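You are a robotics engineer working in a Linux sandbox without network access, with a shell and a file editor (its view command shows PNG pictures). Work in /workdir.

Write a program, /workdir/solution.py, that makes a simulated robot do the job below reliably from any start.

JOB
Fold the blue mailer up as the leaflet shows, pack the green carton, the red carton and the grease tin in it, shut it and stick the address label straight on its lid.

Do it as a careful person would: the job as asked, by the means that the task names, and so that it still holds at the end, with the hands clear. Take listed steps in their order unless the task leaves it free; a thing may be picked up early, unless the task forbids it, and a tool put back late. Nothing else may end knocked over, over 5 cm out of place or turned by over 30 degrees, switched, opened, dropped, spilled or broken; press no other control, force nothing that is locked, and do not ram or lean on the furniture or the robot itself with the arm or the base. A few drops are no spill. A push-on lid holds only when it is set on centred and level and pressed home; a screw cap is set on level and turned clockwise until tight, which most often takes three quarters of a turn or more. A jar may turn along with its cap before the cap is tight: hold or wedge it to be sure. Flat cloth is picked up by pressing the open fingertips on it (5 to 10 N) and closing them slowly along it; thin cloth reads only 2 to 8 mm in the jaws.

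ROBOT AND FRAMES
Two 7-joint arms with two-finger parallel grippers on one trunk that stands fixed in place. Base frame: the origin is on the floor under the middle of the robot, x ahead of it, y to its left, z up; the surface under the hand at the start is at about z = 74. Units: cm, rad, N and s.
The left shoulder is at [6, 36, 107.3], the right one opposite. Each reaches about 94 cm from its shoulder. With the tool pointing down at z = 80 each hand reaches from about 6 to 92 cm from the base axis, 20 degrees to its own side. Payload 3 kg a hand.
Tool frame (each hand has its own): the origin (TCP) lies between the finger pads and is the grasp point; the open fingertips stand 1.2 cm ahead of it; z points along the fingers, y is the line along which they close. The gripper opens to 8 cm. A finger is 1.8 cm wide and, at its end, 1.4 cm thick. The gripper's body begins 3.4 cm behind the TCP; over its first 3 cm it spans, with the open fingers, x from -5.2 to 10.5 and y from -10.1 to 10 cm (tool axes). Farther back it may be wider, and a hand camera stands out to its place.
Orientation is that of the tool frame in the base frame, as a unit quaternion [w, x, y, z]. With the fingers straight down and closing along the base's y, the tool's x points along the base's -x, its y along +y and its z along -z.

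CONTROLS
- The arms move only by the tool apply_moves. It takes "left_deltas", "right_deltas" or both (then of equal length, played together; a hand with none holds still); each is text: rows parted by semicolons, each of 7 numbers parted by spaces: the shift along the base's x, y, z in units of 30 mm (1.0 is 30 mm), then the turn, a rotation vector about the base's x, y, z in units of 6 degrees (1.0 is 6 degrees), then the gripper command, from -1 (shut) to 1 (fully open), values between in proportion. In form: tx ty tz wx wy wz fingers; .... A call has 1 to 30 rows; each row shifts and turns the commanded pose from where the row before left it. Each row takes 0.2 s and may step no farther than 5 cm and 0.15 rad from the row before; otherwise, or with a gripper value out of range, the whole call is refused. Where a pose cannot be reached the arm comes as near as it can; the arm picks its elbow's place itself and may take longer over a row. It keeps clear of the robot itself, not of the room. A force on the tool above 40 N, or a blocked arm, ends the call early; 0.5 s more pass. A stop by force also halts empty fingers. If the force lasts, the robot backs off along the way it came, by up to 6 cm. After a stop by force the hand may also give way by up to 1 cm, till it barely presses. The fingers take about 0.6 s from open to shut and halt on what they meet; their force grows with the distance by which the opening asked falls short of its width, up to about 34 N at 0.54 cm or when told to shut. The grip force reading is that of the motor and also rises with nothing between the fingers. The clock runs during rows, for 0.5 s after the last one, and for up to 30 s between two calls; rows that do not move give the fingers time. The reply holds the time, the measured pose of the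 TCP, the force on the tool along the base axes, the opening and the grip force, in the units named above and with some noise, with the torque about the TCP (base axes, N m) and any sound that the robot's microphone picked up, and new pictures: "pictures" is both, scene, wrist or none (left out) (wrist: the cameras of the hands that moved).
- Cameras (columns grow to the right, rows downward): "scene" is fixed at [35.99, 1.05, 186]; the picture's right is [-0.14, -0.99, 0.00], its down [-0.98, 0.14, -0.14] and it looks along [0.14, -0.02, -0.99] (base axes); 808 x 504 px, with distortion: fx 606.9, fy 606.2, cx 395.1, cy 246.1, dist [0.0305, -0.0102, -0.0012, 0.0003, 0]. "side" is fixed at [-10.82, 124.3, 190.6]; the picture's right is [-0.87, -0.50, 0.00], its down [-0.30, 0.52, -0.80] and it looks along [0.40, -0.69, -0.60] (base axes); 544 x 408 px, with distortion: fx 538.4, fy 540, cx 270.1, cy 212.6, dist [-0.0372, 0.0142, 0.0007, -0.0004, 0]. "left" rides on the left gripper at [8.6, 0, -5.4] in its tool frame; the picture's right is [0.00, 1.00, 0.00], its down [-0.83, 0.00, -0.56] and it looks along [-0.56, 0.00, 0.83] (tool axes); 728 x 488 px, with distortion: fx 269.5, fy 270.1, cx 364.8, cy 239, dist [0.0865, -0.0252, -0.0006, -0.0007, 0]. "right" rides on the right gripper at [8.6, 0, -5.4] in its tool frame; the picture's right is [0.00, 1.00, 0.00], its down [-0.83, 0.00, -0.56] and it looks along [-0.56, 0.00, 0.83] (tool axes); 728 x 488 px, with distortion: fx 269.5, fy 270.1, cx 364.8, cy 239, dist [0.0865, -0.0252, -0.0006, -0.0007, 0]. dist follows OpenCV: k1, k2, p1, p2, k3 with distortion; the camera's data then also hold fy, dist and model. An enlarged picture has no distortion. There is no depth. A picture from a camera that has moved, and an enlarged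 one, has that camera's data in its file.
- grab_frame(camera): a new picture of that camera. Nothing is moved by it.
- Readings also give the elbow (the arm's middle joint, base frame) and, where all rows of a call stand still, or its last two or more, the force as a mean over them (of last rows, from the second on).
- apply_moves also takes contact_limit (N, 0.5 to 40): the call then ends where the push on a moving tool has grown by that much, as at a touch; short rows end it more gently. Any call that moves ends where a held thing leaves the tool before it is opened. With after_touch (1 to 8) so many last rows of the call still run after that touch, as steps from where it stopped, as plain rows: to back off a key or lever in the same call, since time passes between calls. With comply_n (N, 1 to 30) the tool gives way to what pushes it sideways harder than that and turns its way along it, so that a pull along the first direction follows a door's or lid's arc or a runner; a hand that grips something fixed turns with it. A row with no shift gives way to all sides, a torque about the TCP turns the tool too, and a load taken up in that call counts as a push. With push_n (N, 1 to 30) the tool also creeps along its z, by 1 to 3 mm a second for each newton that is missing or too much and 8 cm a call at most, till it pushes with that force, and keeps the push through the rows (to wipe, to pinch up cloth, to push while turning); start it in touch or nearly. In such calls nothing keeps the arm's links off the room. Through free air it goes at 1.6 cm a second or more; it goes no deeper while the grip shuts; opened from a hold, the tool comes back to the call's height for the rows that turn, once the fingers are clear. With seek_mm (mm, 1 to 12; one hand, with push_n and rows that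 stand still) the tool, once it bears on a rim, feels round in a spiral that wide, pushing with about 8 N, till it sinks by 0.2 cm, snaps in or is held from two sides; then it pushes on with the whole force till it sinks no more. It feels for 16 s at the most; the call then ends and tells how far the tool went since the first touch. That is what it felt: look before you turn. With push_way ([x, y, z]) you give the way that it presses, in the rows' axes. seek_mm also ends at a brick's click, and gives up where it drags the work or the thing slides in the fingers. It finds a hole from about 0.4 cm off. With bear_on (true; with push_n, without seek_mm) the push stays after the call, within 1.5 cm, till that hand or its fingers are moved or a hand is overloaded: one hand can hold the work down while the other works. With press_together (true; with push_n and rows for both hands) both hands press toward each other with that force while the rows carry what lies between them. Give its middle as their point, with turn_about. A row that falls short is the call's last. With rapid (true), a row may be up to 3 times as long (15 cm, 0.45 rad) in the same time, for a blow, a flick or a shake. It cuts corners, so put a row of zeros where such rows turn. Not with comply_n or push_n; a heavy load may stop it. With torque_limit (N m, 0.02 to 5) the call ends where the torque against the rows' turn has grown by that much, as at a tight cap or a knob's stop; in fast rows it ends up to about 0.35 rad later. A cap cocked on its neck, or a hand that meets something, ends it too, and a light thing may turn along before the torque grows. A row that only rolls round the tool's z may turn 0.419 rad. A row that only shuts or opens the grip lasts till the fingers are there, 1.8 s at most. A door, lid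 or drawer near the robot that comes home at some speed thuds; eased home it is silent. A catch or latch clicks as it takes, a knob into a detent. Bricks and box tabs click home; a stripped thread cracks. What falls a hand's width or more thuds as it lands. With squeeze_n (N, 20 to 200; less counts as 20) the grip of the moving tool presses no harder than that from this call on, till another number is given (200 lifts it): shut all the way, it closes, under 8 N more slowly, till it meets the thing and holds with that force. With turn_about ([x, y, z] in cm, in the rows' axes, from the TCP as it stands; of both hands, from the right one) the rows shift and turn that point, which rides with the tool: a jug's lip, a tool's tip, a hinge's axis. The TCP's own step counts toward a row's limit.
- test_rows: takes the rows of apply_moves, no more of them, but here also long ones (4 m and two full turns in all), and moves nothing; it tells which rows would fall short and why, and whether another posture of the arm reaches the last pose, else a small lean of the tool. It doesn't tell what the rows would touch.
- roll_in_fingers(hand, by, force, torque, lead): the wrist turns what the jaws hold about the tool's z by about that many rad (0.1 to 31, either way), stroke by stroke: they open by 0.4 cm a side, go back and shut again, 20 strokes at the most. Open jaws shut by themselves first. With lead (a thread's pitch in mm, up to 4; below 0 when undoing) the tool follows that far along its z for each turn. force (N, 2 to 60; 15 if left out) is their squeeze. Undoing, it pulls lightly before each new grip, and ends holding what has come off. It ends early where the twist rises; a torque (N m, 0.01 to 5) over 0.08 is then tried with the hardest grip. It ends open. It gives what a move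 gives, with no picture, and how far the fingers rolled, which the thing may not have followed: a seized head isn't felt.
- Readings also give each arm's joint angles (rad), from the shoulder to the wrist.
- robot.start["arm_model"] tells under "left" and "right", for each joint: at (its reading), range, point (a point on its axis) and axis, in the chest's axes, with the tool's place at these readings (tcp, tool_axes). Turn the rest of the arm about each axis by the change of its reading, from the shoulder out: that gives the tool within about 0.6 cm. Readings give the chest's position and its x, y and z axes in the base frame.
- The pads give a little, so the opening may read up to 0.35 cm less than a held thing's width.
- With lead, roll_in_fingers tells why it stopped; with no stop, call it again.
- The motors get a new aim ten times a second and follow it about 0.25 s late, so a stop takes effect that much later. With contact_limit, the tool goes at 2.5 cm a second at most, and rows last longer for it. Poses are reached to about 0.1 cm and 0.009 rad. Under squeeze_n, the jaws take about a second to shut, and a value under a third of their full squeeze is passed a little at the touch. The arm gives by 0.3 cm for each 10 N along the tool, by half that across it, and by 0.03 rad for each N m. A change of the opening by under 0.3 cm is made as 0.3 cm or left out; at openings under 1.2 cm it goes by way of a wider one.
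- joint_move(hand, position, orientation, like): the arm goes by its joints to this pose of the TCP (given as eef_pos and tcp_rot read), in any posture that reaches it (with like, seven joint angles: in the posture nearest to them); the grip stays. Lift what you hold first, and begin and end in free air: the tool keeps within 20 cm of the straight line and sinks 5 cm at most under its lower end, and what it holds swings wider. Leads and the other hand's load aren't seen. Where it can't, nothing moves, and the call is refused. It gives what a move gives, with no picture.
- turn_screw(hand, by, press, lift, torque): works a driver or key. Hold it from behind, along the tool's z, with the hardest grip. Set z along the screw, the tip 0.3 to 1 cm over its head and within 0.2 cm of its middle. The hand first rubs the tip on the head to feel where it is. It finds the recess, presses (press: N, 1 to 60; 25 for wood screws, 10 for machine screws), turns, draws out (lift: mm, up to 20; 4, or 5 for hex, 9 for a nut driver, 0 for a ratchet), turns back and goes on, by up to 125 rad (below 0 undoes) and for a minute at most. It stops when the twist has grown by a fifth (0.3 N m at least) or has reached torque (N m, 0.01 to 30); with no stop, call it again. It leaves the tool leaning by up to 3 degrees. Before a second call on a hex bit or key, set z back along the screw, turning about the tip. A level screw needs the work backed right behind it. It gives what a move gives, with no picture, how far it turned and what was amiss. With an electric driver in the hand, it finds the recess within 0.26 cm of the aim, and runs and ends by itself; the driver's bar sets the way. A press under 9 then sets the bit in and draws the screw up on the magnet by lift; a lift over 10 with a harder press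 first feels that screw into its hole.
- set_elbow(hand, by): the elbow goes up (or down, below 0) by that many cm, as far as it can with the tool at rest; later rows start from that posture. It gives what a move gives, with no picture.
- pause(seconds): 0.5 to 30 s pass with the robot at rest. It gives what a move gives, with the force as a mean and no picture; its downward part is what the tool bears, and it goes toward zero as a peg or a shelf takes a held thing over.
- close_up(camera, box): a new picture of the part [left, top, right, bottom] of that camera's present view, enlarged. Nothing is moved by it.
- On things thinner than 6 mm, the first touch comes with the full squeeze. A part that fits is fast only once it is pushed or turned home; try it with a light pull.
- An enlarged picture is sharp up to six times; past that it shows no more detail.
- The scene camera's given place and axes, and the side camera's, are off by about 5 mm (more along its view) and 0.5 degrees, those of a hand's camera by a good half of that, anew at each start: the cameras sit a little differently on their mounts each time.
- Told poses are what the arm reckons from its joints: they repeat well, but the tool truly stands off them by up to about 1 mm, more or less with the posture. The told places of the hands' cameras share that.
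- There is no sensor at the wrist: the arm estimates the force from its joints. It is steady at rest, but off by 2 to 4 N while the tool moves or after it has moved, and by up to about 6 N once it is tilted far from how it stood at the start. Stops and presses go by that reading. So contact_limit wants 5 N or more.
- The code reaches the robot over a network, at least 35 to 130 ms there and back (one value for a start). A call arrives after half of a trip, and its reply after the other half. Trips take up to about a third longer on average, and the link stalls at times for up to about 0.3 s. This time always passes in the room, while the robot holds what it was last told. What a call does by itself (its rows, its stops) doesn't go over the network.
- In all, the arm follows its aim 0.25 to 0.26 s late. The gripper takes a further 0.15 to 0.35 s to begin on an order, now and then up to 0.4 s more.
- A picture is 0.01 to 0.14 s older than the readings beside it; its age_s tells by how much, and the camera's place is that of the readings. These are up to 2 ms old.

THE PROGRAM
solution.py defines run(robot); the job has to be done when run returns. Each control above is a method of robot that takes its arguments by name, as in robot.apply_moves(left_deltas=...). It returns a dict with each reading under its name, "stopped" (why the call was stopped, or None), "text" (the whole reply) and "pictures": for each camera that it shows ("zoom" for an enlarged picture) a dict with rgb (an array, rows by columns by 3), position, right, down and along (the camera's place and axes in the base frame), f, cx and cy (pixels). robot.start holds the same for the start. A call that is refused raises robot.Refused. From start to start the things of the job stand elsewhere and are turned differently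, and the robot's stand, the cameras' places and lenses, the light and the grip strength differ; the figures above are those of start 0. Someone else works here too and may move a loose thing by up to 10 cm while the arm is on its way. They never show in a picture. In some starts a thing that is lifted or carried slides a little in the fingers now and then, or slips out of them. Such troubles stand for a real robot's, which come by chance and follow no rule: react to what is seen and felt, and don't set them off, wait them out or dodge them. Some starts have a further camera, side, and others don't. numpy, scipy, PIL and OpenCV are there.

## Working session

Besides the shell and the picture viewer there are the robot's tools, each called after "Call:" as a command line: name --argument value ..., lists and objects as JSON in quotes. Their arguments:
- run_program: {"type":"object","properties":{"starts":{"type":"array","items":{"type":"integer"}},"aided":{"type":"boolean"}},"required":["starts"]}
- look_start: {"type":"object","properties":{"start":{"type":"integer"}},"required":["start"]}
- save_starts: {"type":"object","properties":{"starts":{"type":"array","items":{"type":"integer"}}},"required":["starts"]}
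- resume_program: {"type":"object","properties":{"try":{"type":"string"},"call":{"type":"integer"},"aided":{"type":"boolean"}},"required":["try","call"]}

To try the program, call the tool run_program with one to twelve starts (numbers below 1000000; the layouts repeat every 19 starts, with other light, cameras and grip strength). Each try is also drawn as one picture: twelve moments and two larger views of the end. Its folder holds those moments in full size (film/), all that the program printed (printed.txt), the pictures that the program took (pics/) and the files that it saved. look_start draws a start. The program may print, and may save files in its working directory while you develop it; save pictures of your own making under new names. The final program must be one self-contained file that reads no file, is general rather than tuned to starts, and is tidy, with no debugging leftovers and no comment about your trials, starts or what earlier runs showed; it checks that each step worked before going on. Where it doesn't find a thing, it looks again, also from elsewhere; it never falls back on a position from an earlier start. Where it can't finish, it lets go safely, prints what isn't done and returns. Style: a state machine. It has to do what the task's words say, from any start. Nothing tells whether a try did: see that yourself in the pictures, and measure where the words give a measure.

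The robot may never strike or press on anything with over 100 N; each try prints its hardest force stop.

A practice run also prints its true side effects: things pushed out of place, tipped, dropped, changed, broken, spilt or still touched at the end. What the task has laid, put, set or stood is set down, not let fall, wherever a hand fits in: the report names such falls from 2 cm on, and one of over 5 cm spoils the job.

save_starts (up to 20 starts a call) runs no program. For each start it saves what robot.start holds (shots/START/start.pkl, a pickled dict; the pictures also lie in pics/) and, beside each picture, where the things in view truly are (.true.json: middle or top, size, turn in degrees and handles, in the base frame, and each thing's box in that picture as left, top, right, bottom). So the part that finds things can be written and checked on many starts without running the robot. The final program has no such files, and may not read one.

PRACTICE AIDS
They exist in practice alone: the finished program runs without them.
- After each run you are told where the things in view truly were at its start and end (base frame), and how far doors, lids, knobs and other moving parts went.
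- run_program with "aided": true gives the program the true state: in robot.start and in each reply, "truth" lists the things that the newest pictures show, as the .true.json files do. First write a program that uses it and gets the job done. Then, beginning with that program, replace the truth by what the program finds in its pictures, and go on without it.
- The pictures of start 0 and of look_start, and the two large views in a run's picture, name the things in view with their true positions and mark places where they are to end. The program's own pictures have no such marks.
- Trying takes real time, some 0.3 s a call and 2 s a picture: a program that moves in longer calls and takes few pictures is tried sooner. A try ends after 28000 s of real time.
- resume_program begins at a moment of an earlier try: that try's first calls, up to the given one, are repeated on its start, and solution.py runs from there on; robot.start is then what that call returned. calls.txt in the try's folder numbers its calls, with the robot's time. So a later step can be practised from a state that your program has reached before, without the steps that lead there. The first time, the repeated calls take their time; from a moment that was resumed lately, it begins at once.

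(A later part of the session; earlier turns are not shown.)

Call:
run_program --starts '[142,123,104,9]'

```text
start 142: the program ran to its end; ended at 805 s after 431 calls; force stops 0; side effects: none; picture: runs/170_start142/film.png
truly, at the start (base frame, cm): blue mailer middle [46.0, 3.1, 74.1], turned -100.0 degrees; green carton middle [55.3, 35.2, 75.6], turned -85.0 degrees; blue mailer inside top [46.4, 3.0, 74.3], turned -100.0 degrees; red carton middle [47.5, 34.5, 75.6], turned -85.0 degrees; grease tin middle [39.9, 33.9, 75.6], turned -85.0 degrees; address label middle [47.0, -31.1, 81.5], turned -101.0 degrees; blue mailer right back ear middle [52.8, -10.3, 74.1], turned to 0.0 degrees (shut 90.0, open 0.0); blue mailer right outer wall middle [43.8, -10.0, 74.1], turned to -0.0 degrees (shut 90.0, open 0.0); order board middle [47.3, 34.5, 74.4], turned -85.0 degrees; blue mailer right wall top middle [43.1, -13.8, 74.1], turned to 0.0 degrees (shut 90.0, open 0.0); blue mailer right lid wing middle [61.9, -11.1, 74.1], turned to 0.0 degrees (shut 90.0, open 0.0); blue mailer right inner wall middle [42.5, -17.4, 74.1], turned to 0.0 degrees (shut 90.0, open 0.0); label feeder middle [51.2, -31.9, 77.7], turned -101.0 degrees; blue mailer back wall middle [55.0, 1.5, 74.1], turned to -0.0 degrees (shut 90.0, open 0.0); blue mailer left inner wall middle [49.5, 23.6, 74.1], turned to 0.0 degrees (shut 90.0, open 0.0); blue mailer lid middle [63.8, 0.0, 74.1], turned to -0.0 degrees (shut 90.0, open 0.0)
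truly, at the end (base frame, cm): blue mailer middle [56.5, 0.5, 74.1], turned -87.0 degrees; green carton middle [57.3, -2.5, 75.1], turned 3.0 degrees; blue mailer inside top [56.9, 0.5, 74.3], turned -87.0 degrees; red carton middle [57.1, 3.4, 75.1], turned 3.0 degrees; grease tin middle [56.1, 0.3, 76.7], turned 97.0 degrees; address label middle [56.7, -1.5, 81.0], turned -86.0 degrees; label feeder middle [51.2, -31.9, 77.7], turned -101.0 degrees; order board middle [47.3, 34.5, 74.4], turned -85.0 degrees; orange towel middle [64.8, 56.0, 75.9], its own corners [[61.8, 51.2, 74.3], [56.2, 59.6, 74.3], [59.7, 60.9, 78.0], [77.1, 47.5, 74.3]], 36% lying open; teal swim shirt middle [68.7, -57.9, 77.2], its own corners (two of the hem, then the upper outer ends) [[76.6, -57.5, 74.1], [69.4, -58.3, 74.1], [63.8, -48.1, 74.1], [74.2, -65.6, 74.1]], the middle of its top edge [60.3, -55.7, 74.5], 21% lying open; blue mailer left wall top middle [56.1, 10.0, 81.1], turned to 80.6 degrees (shut 90.0, open 0.0); blue mailer right wall top middle [57.0, -9.0, 81.1], turned to 81.6 degrees (shut 90.0, open 0.0); blue mailer left outer wall middle [56.0, 10.3, 77.6], turned to 89.7 degrees (shut 90.0, open 0.0); blue mailer left back ear middle [59.1, 10.2, 77.4], turned to 89.5 degrees (shut 90.0, open 0.0); blue mailer left inner wall middle [56.1, 9.6, 77.8], turned to 98.8 degrees (shut 90.0, open 0.0); blue mailer left lid wing middle [56.3, 9.0, 78.3], turned to 94.2 degrees (shut 90.0, open 0.0)
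truly, parts that move: blue mailer right back ear turns from 90 (shut) to 0 (open) degrees: 0 at the start, -1.2 to 142.6 on the way, 89.5 at the end; blue mailer right outer wall turns from 90 (shut) to 0 (open) degrees: -0 at the start, -0 to 90.4 on the way, 89.7 at the end; blue mailer right wall top turns from 90 (shut) to 0 (open) degrees: 0 at the start, 0 to 98.7 on the way, 81.6 at the end; blue mailer right lid wing turns from 90 (shut) to 0 (open) degrees: 0 at the start, 0 to 157.6 on the way, 90.5 at the end; blue mailer right inner wall turns from 90 (shut) to 0 (open) degrees: 0 at the start, 0 to 108.9 on the way, 97.7 at the end; blue mailer back wall turns from 90 (shut) to 0 (open) degrees: -0 at the start, -0 to 91.1 on the way, 90.9 at the end; blue mailer left inner wall turns from 90 (shut) to 0 (open) degrees: 0 at the start, 0 to 111.2 on the way, 98.8 at the end; blue mailer lid turns from 90 (shut) to 0 (open) degrees: -0 at the start, -2.1 to 91.5 on the way, 91.5 at the end

start 123: the program ran to its end; ended at 797 s after 481 calls; force stops 0; side effects: none; picture: runs/170_start123/film.png
truly, at the start (base frame, cm): blue mailer middle [46.0, 3.1, 74.1], turned -100.0 degrees; green carton middle [55.3, 35.2, 75.6], turned -85.0 degrees; blue mailer inside top [46.4, 3.0, 74.3], turned -100.0 degrees; red carton middle [47.5, 34.5, 75.6], turned -85.0 degrees; grease tin middle [39.9, 33.9, 75.6], turned -85.0 degrees; address label middle [47.0, -31.1, 81.5], turned -101.0 degrees; blue mailer right lid wing middle [61.9, -11.1, 74.1], turned to 0.0 degrees (shut 90.0, open 0.0); blue mailer right back ear middle [52.8, -10.3, 74.1], turned to 0.0 degrees (shut 90.0, open 0.0); blue mailer lid middle [63.8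, 0.0, 74.1], turned to -0.0 degrees (shut 90.0, open 0.0); blue mailer back wall middle [55.0, 1.5, 74.1], turned to -0.0 degrees (shut 90.0, open 0.0); blue mailer right outer wall middle [43.8, -10.0, 74.1], turned to -0.0 degrees (shut 90.0, open 0.0); blue mailer right wall top middle [43.1, -13.8, 74.1], turned to 0.0 degrees (shut 90.0, open 0.0); blue mailer tuck flap middle [72.2, -1.4, 74.1], turned to -0.0 degrees (shut 90.0, open 0.0); label feeder middle [51.2, -31.9, 77.7], turned -101.0 degrees; blue mailer right inner wall middle [42.5, -17.4, 74.1], turned to 0.0 degrees (shut 90.0, open 0.0); order board middle [47.3, 34.5, 74.4], turned -85.0 degrees
truly, at the end (base frame, cm): blue mailer middle [57.1, -0.2, 74.1], turned -89.0 degrees; green carton middle [57.8, -3.2, 75.1], turned 1.0 degrees; red carton middle [57.8, 2.7, 75.1], turned 1.0 degrees; grease tin middle [56.9, -0.2, 76.7], turned 96.0 degrees; address label middle [57.4, -2.1, 81.0], turned -89.0 degrees; label feeder middle [51.2, -31.9, 77.7], turned -101.0 degrees; order board middle [47.3, 34.5, 74.4], turned -85.0 degrees; orange towel middle [64.8, 56.0, 75.9], its own corners [[61.8, 51.2, 74.3], [56.2, 59.6, 74.3], [59.7, 60.9, 78.0], [77.1, 47.5, 74.3]], 36% lying open; teal swim shirt middle [68.7, -57.9, 77.2], its own corners (two of the hem, then the upper outer ends) [[76.6, -57.5, 74.1], [69.4, -58.3, 74.1], [63.8, -48.1, 74.1], [74.2, -65.6, 74.1]], the middle of its top edge [60.3, -55.7, 74.5], 21% lying open; blue mailer right wall top middle [57.3, -9.7, 81.1], turned to 82.2 degrees (shut 90.0, open 0.0); blue mailer left wall top middle [57.0, 9.3, 81.1], turned to 81.8 degrees (shut 90.0, open 0.0); blue mailer right outer wall middle [57.3, -10.0, 77.6],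 turned to 89.7 degrees (shut 90.0, open 0.0); blue mailer left outer wall middle [57.0, 9.7, 77.6], turned to 89.7 degrees (shut 90.0, open 0.0); blue mailer right inner wall middle [57.3, -9.3, 77.7], turned to 97.1 degrees (shut 90.0, open 0.0); blue mailer right lid wing middle [57.4, -8.8, 78.3], turned to 92.4 degrees (shut 90.0, open 0.0); blue mailer right front ear middle [54.1, -9.8, 77.5], turned to 89.5 degrees (shut 90.0, open 0.0)
truly, parts that move: blue mailer right lid wing turns from 90 (shut) to 0 (open) degrees: 0 at the start, 0 to 158.1 on the way, 92.4 at the end; blue mailer right back ear turns from 90 (shut) to 0 (open) degrees: 0 at the start, -1.2 to 143 on the way, 89.5 at the end; blue mailer lid turns from 90 (shut) to 0 (open) degrees: -0 at the start, -2.5 to 91.5 on the way, 91.5 at the end; blue mailer back wall turns from 90 (shut) to 0 (open) degrees: -0 at the start, -0.1 to 91.1 on the way, 90.9 at the end; blue mailer right outer wall turns from 90 (shut) to 0 (open) degrees: -0 at the start, -0 to 90.4 on the way, 89.7 at the end; blue mailer right wall top turns from 90 (shut) to 0 (open) degrees: 0 at the start, 0 to 96.1 on the way, 82.2 at the end; blue mailer tuck flap turns from 90 (shut) to 0 (open) degrees: -0 at the start, -0 to 117.3 on the way, 88.2 at the end; blue mailer right inner wall turns from 90 (shut) to 0 (open) degrees: 0 at the start, -0.1 to 108.2 on the way, 97.1 at the end
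take_up: the grease tin has slipped out of the left hand
take_up: the grease tin has slipped out of the left hand

start 104: the program ran to its end; ended at 898 s after 661 calls; force stops 0; side effects: order tin was dropped, not set down; grease tin was let fall 7 cm into its place; picture: runs/170_start104/film.png
truly, at the start (base frame, cm): blue mailer middle [46.0, 3.1, 74.1], turned -100.0 degrees; green carton middle [55.3, 35.2, 75.6], turned -85.0 degrees; blue mailer inside top [46.4, 3.0, 74.3], turned -100.0 degrees; red carton middle [47.5, 34.5, 75.6], turned -85.0 degrees; grease tin middle [39.9, 33.9, 75.6], turned -85.0 degrees; address label middle [47.0, -31.1, 81.5], turned -101.0 degrees; blue mailer right lid wing middle [61.9, -11.1, 74.1], turned to 0.0 degrees (shut 90.0, open 0.0); order board middle [47.3, 34.5, 74.4], turned -85.0 degrees; blue mailer tuck flap middle [72.2, -1.4, 74.1], turned to -0.0 degrees (shut 90.0, open 0.0); blue mailer lid middle [63.8, 0.0, 74.1], turned to -0.0 degrees (shut 90.0, open 0.0); blue mailer right back ear middle [52.8, -10.3, 74.1], turned to 0.0 degrees (shut 90.0, open 0.0); mailer leaflet middle [92.3, -5.6, 87.3], turned -101.0 degrees; blue mailer back wall middle [55.0, 1.5, 74.1], turned to -0.0 degrees (shut 90.0, open 0.0); blue mailer left inner wall middle [49.5, 23.6, 74.1], turned to 0.0 degrees (shut 90.0, open 0.0); label feeder middle [51.2, -31.9, 77.7], turned -101.0 degrees; orange towel middle [64.8, 56.0, 75.9], its own corners [[61.8, 51.2, 74.3], [56.2, 59.6, 74.3], [59.7, 60.9, 78.0], [77.1, 47.5, 74.3]], 36% lying open
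truly, at the end (base frame, cm): blue mailer middle [57.0, 0.1, 74.1], turned -90.0 degrees; green carton middle [57.9, -2.7, 75.1], turned -1.0 degrees; blue mailer inside top [57.4, 0.1, 74.3], turned -90.0 degrees; red carton middle [57.7, 3.1, 75.1], turned 0.0 degrees; grease tin middle [34.0, 19.4, 76.5], turned -45.0 degrees; address label middle [47.0, -31.1, 81.5], turned -101.0 degrees; label feeder middle [51.2, -31.9, 77.7], turned -101.0 degrees; blue mailer left lid wing middle [62.7, 11.4, 86.5], turned to 0.1 degrees (shut 90.0, open 0.0); blue mailer right lid wing middle [62.7, -11.1, 86.5], turned to 1.2 degrees (shut 90.0, open 0.0); order board middle [47.3, 34.5, 74.4], turned -85.0 degrees; orange towel middle [64.8, 56.0, 75.9], its own corners [[61.8, 51.2, 74.3], [56.2, 59.6, 74.3], [59.7, 60.9, 78.0], [77.1, 47.5, 74.3]], 36% lying open; teal swim shirt middle [68.7, -57.9, 77.2], its own corners (two of the hem, then the upper outer ends) [[76.6, -57.5, 74.1], [69.4, -58.3, 74.1], [63.8, -48.1, 74.1], [74.2, -65.6, 74.1]], the middle of its top edge [60.3, -55.7, 74.5], 21% lying open; blue mailer left wall top middle [57.0, 9.7, 81.1], turned to 81.8 degrees (shut 90.0, open 0.0); blue mailer right wall top middle [57.0, -9.4, 81.1], turned to 81.7 degrees (shut 90.0, open 0.0); blue mailer tuck flap middle [62.7, 0.1, 95.1], turned to 1.1 degrees (shut 90.0, open 0.0); blue mailer left outer wall middle [57.0, 10.0, 77.6], turned to 89.6 degrees (shut 90.0, open 0.0)
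truly, parts that move: blue mailer right lid wing turns from 90 (shut) to 0 (open) degrees: 0 at the start, 0 to 3 on the way, 1.2 at the end; blue mailer tuck flap turns from 90 (shut) to 0 (open) degrees: -0 at the start, -0 to 3.7 on the way, 1.1 at the end; blue mailer lid turns from 90 (shut) to 0 (open) degrees: -0 at the start, -0 to 12.9 on the way, 0.6 at the end; blue mailer right back ear turns from 90 (shut) to 0 (open) degrees: 0 at the start, -1.2 to 141.5 on the way, 89.5 at the end; blue mailer back wall turns from 90 (shut) to 0 (open) degrees: -0 at the start, -0 to 90.6 on the way, 89.2 at the end; blue mailer left inner wall turns from 90 (shut) to 0 (open) degrees: 0 at the start, 0 to 110.5 on the way, 97.6 at the end; blue mailer left wall top turns from 90 (shut) to 0 (open) degrees: 0 at the start, -0.5 to 98 on the way, 81.8 at the end; blue mailer left outer wall turns from 90 (shut) to 0 (open) degrees: -0 at the start, -0.3 to 90.4 on the way, 89.6 at the end
place: the green carton has slipped out of the left hand
place: the grease tin has slipped out of the left hand
pick: the grease tin is not seen
pick: the grease tin is not seen
pick: the grease tin is not seen
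pick: the grease tin is not seen
pick: the grease tin is not seen
pick: the grease tin is not seen
pick: the grease tin is not seen
pick: the grease tin is not seen
pick: the grease tin is not seen
pick: the grease tin is not seen
take_up: the grease tin does not stay in sight and in place
pick: the grease tin is not seen
pick: the grease tin is not seen
pick: the grease tin is not seen
Not done: pack the grease tin, shut the lid, stick the label

start 9: the program ran to its end; ended at 748 s after 405 calls; force stops 0; side effects: none; picture: runs/170_start9/film.png
truly, at the start (base frame, cm): blue mailer middle [46.0, 3.1, 74.1], turned -100.0 degrees; green carton middle [55.3, 35.2, 75.6], turned -85.0 degrees; blue mailer inside top [46.4, 3.0, 74.3], turned -100.0 degrees; red carton middle [47.5, 34.5, 75.6], turned -85.0 degrees; grease tin middle [39.9, 33.9, 75.6], turned -85.0 degrees; address label middle [47.0, -31.1, 81.5], turned -101.0 degrees; order board middle [47.3, 34.5, 74.4], turned -85.0 degrees; orange towel middle [64.8, 56.0, 75.9], its own corners [[61.8, 51.2, 74.3], [56.2, 59.6, 74.3], [59.7, 60.9, 78.0], [77.1, 47.5, 74.3]], 36% lying open; blue mailer right outer wall middle [43.8, -10.0, 74.1], turned to -0.0 degrees (shut 90.0, open 0.0); blue mailer right back ear middle [52.8, -10.3, 74.1], turned to 0.0 degrees (shut 90.0, open 0.0); blue mailer left inner wall middle [49.5, 23.6, 74.1], turned to 0.0 degrees (shut 90.0, open 0.0); blue mailer back wall middle [55.0, 1.5, 74.1], turned to -0.0 degrees (shut 90.0, open 0.0); blue mailer right wall top middle [43.1, -13.8, 74.1], turned to 0.0 degrees (shut 90.0, open 0.0); blue mailer right front ear middle [35.1, -7.3, 74.1], turned to -0.0 degrees (shut 90.0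, open 0.0); blue mailer right inner wall middle [42.5, -17.4, 74.1], turned to 0.0 degrees (shut 90.0, open 0.0); blue mailer right lid wing middle [61.9, -11.1, 74.1], turned to 0.0 degrees (shut 90.0, open 0.0)
truly, at the end (base frame, cm): blue mailer middle [57.1, -0.2, 74.1], turned -88.0 degrees; green carton middle [57.9, -3.2, 75.1], turned 1.0 degrees; blue mailer inside top [57.5, -0.2, 74.3], turned -88.0 degrees; red carton middle [57.8, 2.7, 75.1], turned 2.0 degrees; grease tin middle [56.8, -0.2, 76.7], turned 96.0 degrees; address label middle [57.3, -2.2, 81.0], turned -88.0 degrees; label feeder middle [51.2, -31.9, 77.7], turned -101.0 degrees; order board middle [47.3, 34.5, 74.4], turned -85.0 degrees; orange towel middle [64.8, 56.0, 75.9], its own corners [[61.8, 51.2, 74.3], [56.2, 59.6, 74.3], [59.7, 60.9, 78.0], [77.1, 47.5, 74.3]], 36% lying open; teal swim shirt middle [68.7, -57.9, 77.2], its own corners (two of the hem, then the upper outer ends) [[76.6, -57.5, 74.1], [69.4, -58.3, 74.1], [63.8, -48.1, 74.1], [74.2, -65.6, 74.1]], the middle of its top edge [60.3, -55.7, 74.5], 21% lying open; blue mailer right wall top middle [57.4, -9.8, 81.0], turned to 90.4 degrees (shut 90.0, open 0.0); blue mailer left wall top middle [56.8, 9.3, 81.0], turned to 92.3 degrees (shut 90.0, open 0.0); blue mailer right outer wall middle [57.4, -10.1, 77.6], turned to 89.6 degrees (shut 90.0, open 0.0); blue mailer left outer wall middle [56.8, 9.6, 77.6], turned to 89.6 degrees (shut 90.0, open 0.0); blue mailer right lid wing middle [57.5, -8.9, 78.3], turned to 89.9 degrees (shut 90.0, open 0.0); blue mailer right front ear middle [54.2, -9.8, 77.5], turned to 89.5 degrees (shut 90.0, open 0.0)
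truly, parts that move: blue mailer right outer wall turns from 90 (shut) to 0 (open) degrees: -0 at the start, -0 to 90.4 on the way, 89.6 at the end; blue mailer right back ear turns from 90 (shut) to 0 (open) degrees: 0 at the start, -1.2 to 143.2 on the way, 89.5 at the end; blue mailer left inner wall turns from 90 (shut) to 0 (open) degrees: 0 at the start, 0 to 104.9 on the way, 87 at the end; blue mailer back wall turns from 90 (shut) to 0 (open) degrees: -0 at the start, -0 to 91.1 on the way, 90.9 at the end; blue mailer right wall top turns from 90 (shut) to 0 (open) degrees: 0 at the start, 0 to 98.1 on the way, 90.4 at the end; blue mailer right front ear turns from 90 (shut) to 0 (open) degrees: -0 at the start, -26.4 to 133.5 on the way, 89.5 at the end; blue mailer right inner wall turns from 90 (shut) to 0 (open) degrees: 0 at the start, 0 to 108.2 on the way, 89 at the end; blue mailer right lid wing turns from 90 (shut) to 0 (open) degrees: 0 at the start, 0 to 157.9 on the way, 89.9 at the end
```

View /workdir/runs/170_start104/film.png

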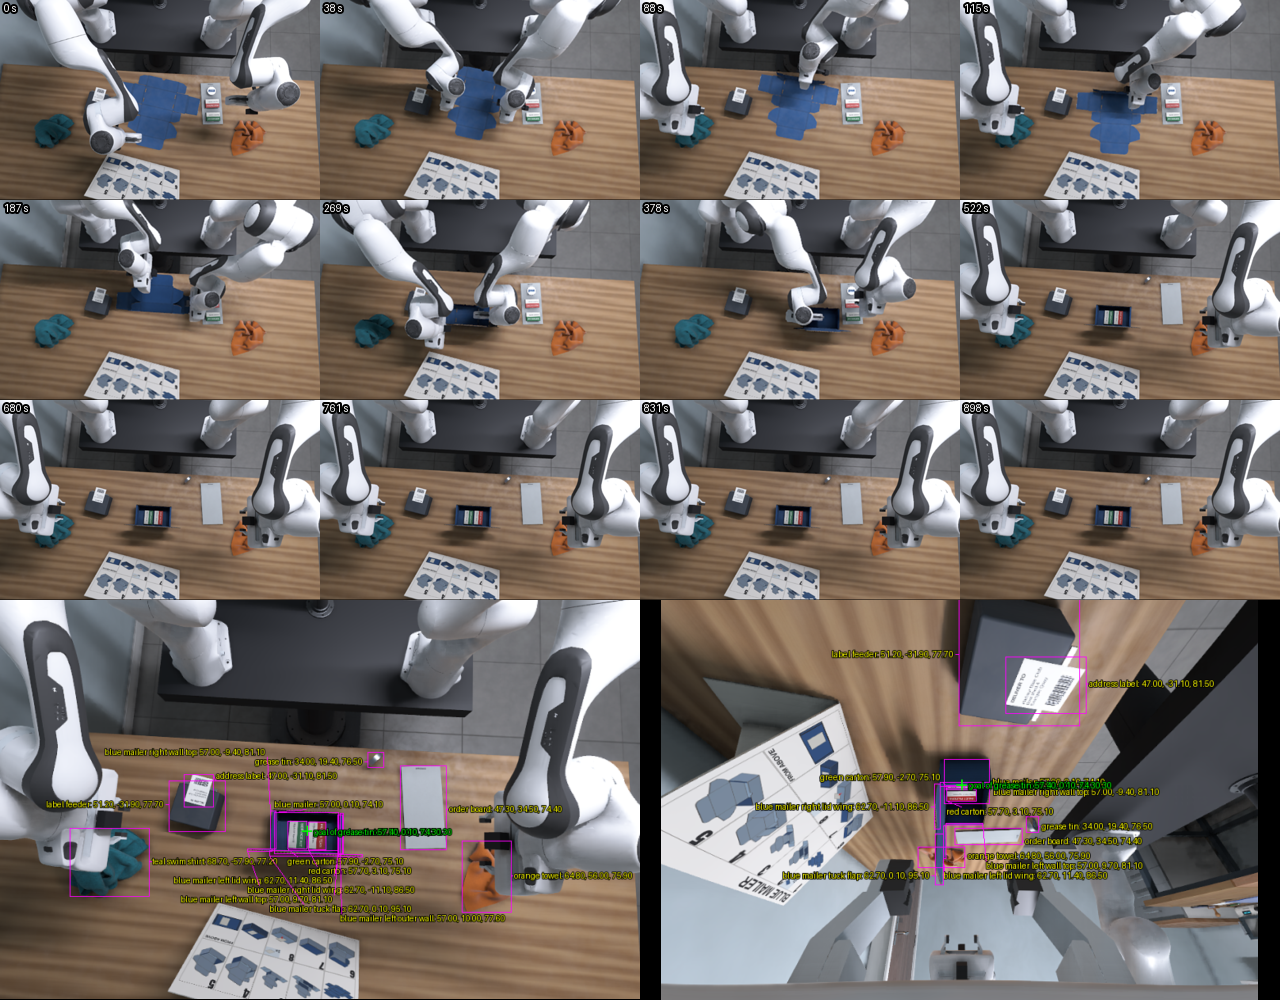

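```bash
cd /workdir; grep -n "green carton has slipped\|take_up\|place:" runs/170_start104/log.txt | cut -c1-200 | head -60
```

```text
193:== take_up call 197
194:STATE {"state": "take_up", "call": 197, "mailer": [56.98, 0.12, -89.82], "folds": {"floor": 0.0, "front": 89.5, "back": 89.5, "lid": -0.5579337936349552, "tuck": 0.0, "right outer": 89.6, "right t
199:#204 t=422 take_up:1768 | l e0.10 F0,0,2 o6.15 el24,36 
200:#205 t=424 take_up:1769 | l e0.08 F-2,1,0 o6.15 el27,37 
201:#206 t=426 take_up:1771 | l e0.09 F-2,1,0 o4.81 el27,37 
202:#207 t=429 take_up:1773 | l e0.08 F0,0,-1 o4.81 el20,36 
206:      LOOK approach:1440<place:1829 [57.15, 0.2, -90.41] d=0.28 s=0.62  | 
207:#212 t=435 place:1831 | l e0.16 F-1,1,1 o4.81 el26,21 
208:REFUSED the green carton has slipped out of the left hand
209:TROUBLE the green carton has slipped out of the left hand
226:== take_up call 227
227:STATE {"state": "take_up", "call": 227, "mailer": [56.96, 0.19, -89.83], "folds": {"floor": 0.0, "front": 89.5, "back": 89.5, "lid": -0.372726938630162, "tuck": 0.0, "right outer": 89.6, "right to
232:#234 t=457 take_up:1768 | l e0.04 F0,1,-1 o6.35 el21,35 
233:#235 t=459 take_up:1769 | l e0.06 F-2,1,0 o6.35 el24,35 
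234:#236 t=462 take_up:1771 | l e0.05 F-2,1,-1 o4.81 el24,35 
235:#237 t=464 take_up:1773 | l e0.09 F0,1,0 o4.81 el15,35 
239:      LOOK approach:1440<place:1829 [57.16, 0.2, -90.46] d=0.31 s=0.67  | 
240:#242 t=469 place:1831 | l e0.08 F1,1,0 o4.81 el25,23 
241:#243 t=472 place:1834 | l e0.07 F0,0,2 o4.81 el27,21 
242:#244 t=474 place:1835 | l e0.09 F0,2,0 o5.63 el27,21 
243:#245 t=478 place:1836 | l e0.09 F0,-1,0 o5.63 el12,33 
245:      LOOK stand_back:1433<place:1838 [57.01, 0.19, -89.96] d=0.24 s=0.73  lid=-1 | 
252:== take_up call 255
253:STATE {"state": "take_up", "call": 255, "mailer": [57.01, 0.19, -89.96], "folds": {"floor": 0.0, "front": 89.5, "back": 89.5, "lid": -0.6760162394699, "tuck": 0.0, "right outer": 89.6, "right top"
258:#262 t=488 take_up:1768 | l e0.01 F0,-1,1 o6.21 el17,32 
259:#263 t=491 take_up:1769 | l e0.07 F-1,0,2 o6.21 el21,31 
260:#264 t=493 take_up:1771 | l e0.06 F-2,2,1 o4.93 el21,31 
261:#265 t=494 take_up:1773 | l e0.09 F-3,1,-2 o4.93 el10,37 
547:== take_up call 556
548:STATE {"state": "take_up", "call": 556, "mailer": [57.01, 0.15, -89.88], "folds": {"floor": 0.0, "front": 89.5, "back": 89.5, "lid": -0.7373456580557297, "tuck": 0.0, "right outer": 89.6, "right t
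```

```bash
cd /workdir; sed -n 193,300p runs/170_start104/log.txt | grep -v "^STATE" | cut -c1-200; sed -n 540,580p runs/170_start104/log.txt | grep -v "^STATE" | cut -c1-200
```

```text
== take_up call 197
#198 t=418 hover_over:1792 | l e0.12 F0,0,0 o6.15 el17,36 
      FIND green carton 2 (array([55.28, 35.16, 76.79]), 274.6, 1.5) None
#201 t=420 hover_over:1792 | l e0.11 F-2,-1,-1 o6.15 el23,36 
      FIND green carton 2 (array([55.29, 35.2 , 76.74]), 274.9, 1.5) None
#204 t=422 take_up:1768 | l e0.10 F0,0,2 o6.15 el24,36 
#205 t=424 take_up:1769 | l e0.08 F-2,1,0 o6.15 el27,37 
#206 t=426 take_up:1771 | l e0.09 F-2,1,0 o4.81 el27,37 
#207 t=429 take_up:1773 | l e0.08 F0,0,-1 o4.81 el20,36 
== place call 207
#208 t=433 approach:1439 | l e0.06 F-1,1,1 o4.81 el25,22 
      LOOK approach:1440<place:1829 [57.15, 0.2, -90.41] d=0.28 s=0.62  | 
#212 t=435 place:1831 | l e0.16 F-1,1,1 o4.81 el26,21 
REFUSED the green carton has slipped out of the left hand
TROUBLE the green carton has slipped out of the left hand
== recover call 213
#214 t=441 withdraw:2069 | l e0.01 F-1,0,-1 o6.35 el28,20 
#215 t=443 withdraw:2069 | l e0.04 F-2,2,2 o6.35 el25,22 
#216 t=445 withdraw:2069 | l e0.04 F-2,-1,0 o6.35 el17,30 
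#217 t=448 withdraw:2072 | l e0.05 F-1,-2,-1 o6.35 el12,37 | r e0.04 F0,-1,-1 o4.47 el12,-37 
#218 t=449 stand_back:1431 | l e0.07 F0,-2,-2 o6.35 el12,37 | r e0.04 F1,0,-1 o4.47 el12,-37 
      LOOK stand_back:1433<recover:2048 [56.96, 0.19, -89.83] d=0.29 s=0.70  lid=-0 | 
== place call 221
== pick call 221
      FIND green carton 3 (array([57.82, -2.61, 76.11]), -0.7, 1.5) None
== pick call 224
      FIND red carton 3 (array([47.52, 34.58, 76.62]), 274.4, 1.5) None
== take_up call 227
#228 t=453 hover_over:1792 | l e0.07 F-1,1,-1 o6.35 el11,36 
      FIND red carton 2 (array([47.52, 34.54, 76.7 ]), 274.8, 1.5) None
#231 t=455 hover_over:1792 | l e0.05 F-2,1,1 o6.35 el18,35 
      FIND red carton 2 (array([47.56, 34.56, 76.68]), 274.7, 1.5) None
#234 t=457 take_up:1768 | l e0.04 F0,1,-1 o6.35 el21,35 
#235 t=459 take_up:1769 | l e0.06 F-2,1,0 o6.35 el24,35 
#236 t=462 take_up:1771 | l e0.05 F-2,1,-1 o4.81 el24,35 
#237 t=464 take_up:1773 | l e0.09 F0,1,0 o4.81 el15,35 
== place call 237
#238 t=468 approach:1439 | l e0.12 F-2,-1,-1 o4.81 el24,23 
      LOOK approach:1440<place:1829 [57.16, 0.2, -90.46] d=0.31 s=0.67  | 
#242 t=469 place:1831 | l e0.08 F1,1,0 o4.81 el25,23 
#243 t=472 place:1834 | l e0.07 F0,0,2 o4.81 el27,21 
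#244 t=474 place:1835 | l e0.09 F0,2,0 o5.63 el27,21 
#245 t=478 place:1836 | l e0.09 F0,-1,0 o5.63 el12,33 
#246 t=481 stand_back:1431 | l e0.10 F0,-1,-1 o5.63 el12,37 | r e0.06 F0,-1,0 o4.47 el12,-37 
      LOOK stand_back:1433<place:1838 [57.01, 0.19, -89.96] d=0.24 s=0.73  lid=-1 | 
== pick call 249
      FIND red carton 3 (array([57.74,  5.69, 77.13]), -180.4, 1.5) None
== pick call 252
      FIND grease tin 3 (array([40.  , 33.75, 76.4 ]), 90.0, 1.6) None
== take_up call 255
#256 t=486 hover_over:1792 | l e0.06 F1,1,-1 o6.21 el5,40 
      FIND grease tin 2 (array([39.75, 34.  , 76.4 ]), 90.0, 1.6) None
#259 t=487 hover_over:1792 | l e0.05 F1,0,0 o6.21 el14,35 
      FIND grease tin 2 (array([39.75, 33.75, 76.4 ]), 90.0, 1.6) None
#262 t=488 take_up:1768 | l e0.01 F0,-1,1 o6.21 el17,32 
#263 t=491 take_up:1769 | l e0.07 F-1,0,2 o6.21 el21,31 
#264 t=493 take_up:1771 | l e0.06 F-2,2,1 o4.93 el21,31 
#265 t=494 take_up:1773 | l e0.09 F-3,1,-2 o4.93 el10,37 
== place call 265
REFUSED the grease tin has slipped out of the left hand
TROUBLE the grease tin has slipped out of the left hand
== recover call 266
#267 t=501 withdraw:2069 | l e0.00 F1,1,1 o6.26 el15,33 
#268 t=502 withdraw:2069 | l e0.02 F0,1,1 o6.26 el12,34 
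#269 t=504 withdraw:2069 | l e0.02 F-2,0,0 o6.26 el2,40 
#270 t=505 withdraw:2072 | l e0.06 F0,0,-1 o6.26 el12,38 | r e0.05 F0,0,-1 o4.47 el12,-37 
#271 t=506 stand_back:1431 | l e0.01 F-1,1,-1 o6.26 el12,38 | r e0.08 F0,-1,0 o4.47 el12,-37 
      LOOK stand_back:1433<recover:2048 [56.98, 0.14, -89.87] d=0.07 s=0.69  lid=-0 | 
== place call 274
== pick call 274
      FIND address label 3 None None
      FIND grease tin 3 None None
#278 t=510 pick:1731 | l e0.06 F0,-1,-1 o6.26 el7,40 
      FIND address label 2 None None
      FIND grease tin 2 None None
#281 t=514 pick:1731 | l e0.06 F1,0,-1 o6.26 el6,39 
      FIND address label 2 None None
      FIND grease tin 2 None None
#284 t=517 pick:1731 | l e0.05 F-1,1,0 o6.26 el6,37 
      FIND address label 2 None None
      FIND grease tin 2 None None
#287 t=521 pick:1731 | l e0.06 F-1,-1,0 o6.26 el12,38 | r e0.06 F0,-1,-1 o4.47 el12,-37 
#288 t=522 pick:1731 | l e0.07 F-1,1,-1 o6.26 el12,38 | r e0.08 F0,-1,-1 o4.47 el12,-37 
#292 t=525 pick:1731 | l e0.06 F-2,0,-1 o6.26 el20,28 | r e0.11 F0,-1,-1 o4.47 el22,-32 
#295 t=528 pick:1731 | l e0.09 F1,-1,0 o6.26 el12,38 | r e0.12 F0,0,-1 o4.47 el12,-37 
      FIND address label 5 None None
      FIND grease tin 5 None None
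TROUBLE the grease tin is not seen
== recover call 295
#296 t=531 withdraw:2072 | l e0.07 F0,1,1 o6.26 el12,38 | r e0.03 F0,0,0 o4.47 el12,-37 
#297 t=532 stand_back:1431 | l e0.07 F0,-2,0 o6.26 el12,38 | r e0.10 F0,0,0 o4.47 el12,-37 
      LOOK stand_back:1433<recover:2048 [57.01, 0.16, -89.89] d=0.04 s=0.71  lid=-1 | 
#548 t=788 pick:1731 | l e0.06 F0,-1,0 o6.26 el12,35 | r e0.03 F0,-2,-1 o4.47 el12,-37 
#552 t=792 pick:1731 | l e0.07 F-1,1,1 o6.26 el24,40 | r e0.08 F0,-2,0 o4.47 el22,-33 
#555 t=795 pick:1731 | l e0.05 F1,-1,1 o6.26 el12,35 | r e0.03 F-1,-1,-1 o4.47 el12,-37 
#556 t=797 joint_move | l e0.05 F1,-2,0 o6.26 el12,37 
   posture left [-1.06 -0.08  0.88  2.11  0.47  1.2  -1.95] [-0.19 -0.05  0.03  2.12  0.41  1.18 -1.91]
      FIND address label 5 (array([30.73, 32.77, 76.09]), -0.6, 1.6) None
      FIND grease tin 5 (array([30.73, 32.77, 76.09]), -0.6, 1.6) None
== take_up call 556
#557 t=803 hover_over:1792 | l e0.08 F0,-1,1 o6.26 el0,36 
      FIND address label 2 None None
      FIND grease tin 2 None None
#560 t=805 hover_over:1792 | l e0.06 F1,2,3 o6.26 el11,35 
      FIND address label 2 None None
      FIND grease tin 2 None None
TROUBLE the grease tin does not stay in sight and in place
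== recover call 562
#563 t=808 withdraw:2069 | l e0.13 F0,-1,1 o7.97 el11,35 
#564 t=809 withdraw:2069 | l e0.13 F-1,0,0 o7.97 el7,36 
#565 t=811 withdraw:2069 | l e0.08 F-2,1,-1 o7.97 el-9,31 
#566 t=814 withdraw:2072 | l e0.07 F0,0,-1 o7.97 el12,36 | r e0.08 F0,-1,-1 o4.47 el12,-36 
#567 t=815 stand_back:1431 | l e0.02 F0,0,1 o7.97 el12,36 | r e0.07 F0,-1,0 o4.47 el12,-36 
      LOOK stand_back:1433<recover:2048 [57.02, 0.21, -89.93] d=0.07 s=0.70  lid=-1 | 
== make_room call 570
      FIND green carton 3 None None
      FIND red carton 3 None None
      FIND address label 3 None None
      FIND grease tin 3 None None
== pick call 579
      FIND address label 3 None None
      FIND grease tin 3 None None
#583 t=820 pick:1731 | l e0.02 F-1,0,0 o7.97 el5,32 
      FIND address label 2 None None
      FIND grease tin 2 None None
#586 t=824 pick:1731 | l e0.09 F0,0,1 o7.97 el5,30 
      FIND address label 2 None None
      FIND grease tin 2 None None
#589 t=827 pick:1731 | l e0.09 F-1,0,1 o7.97 el5,26 
```

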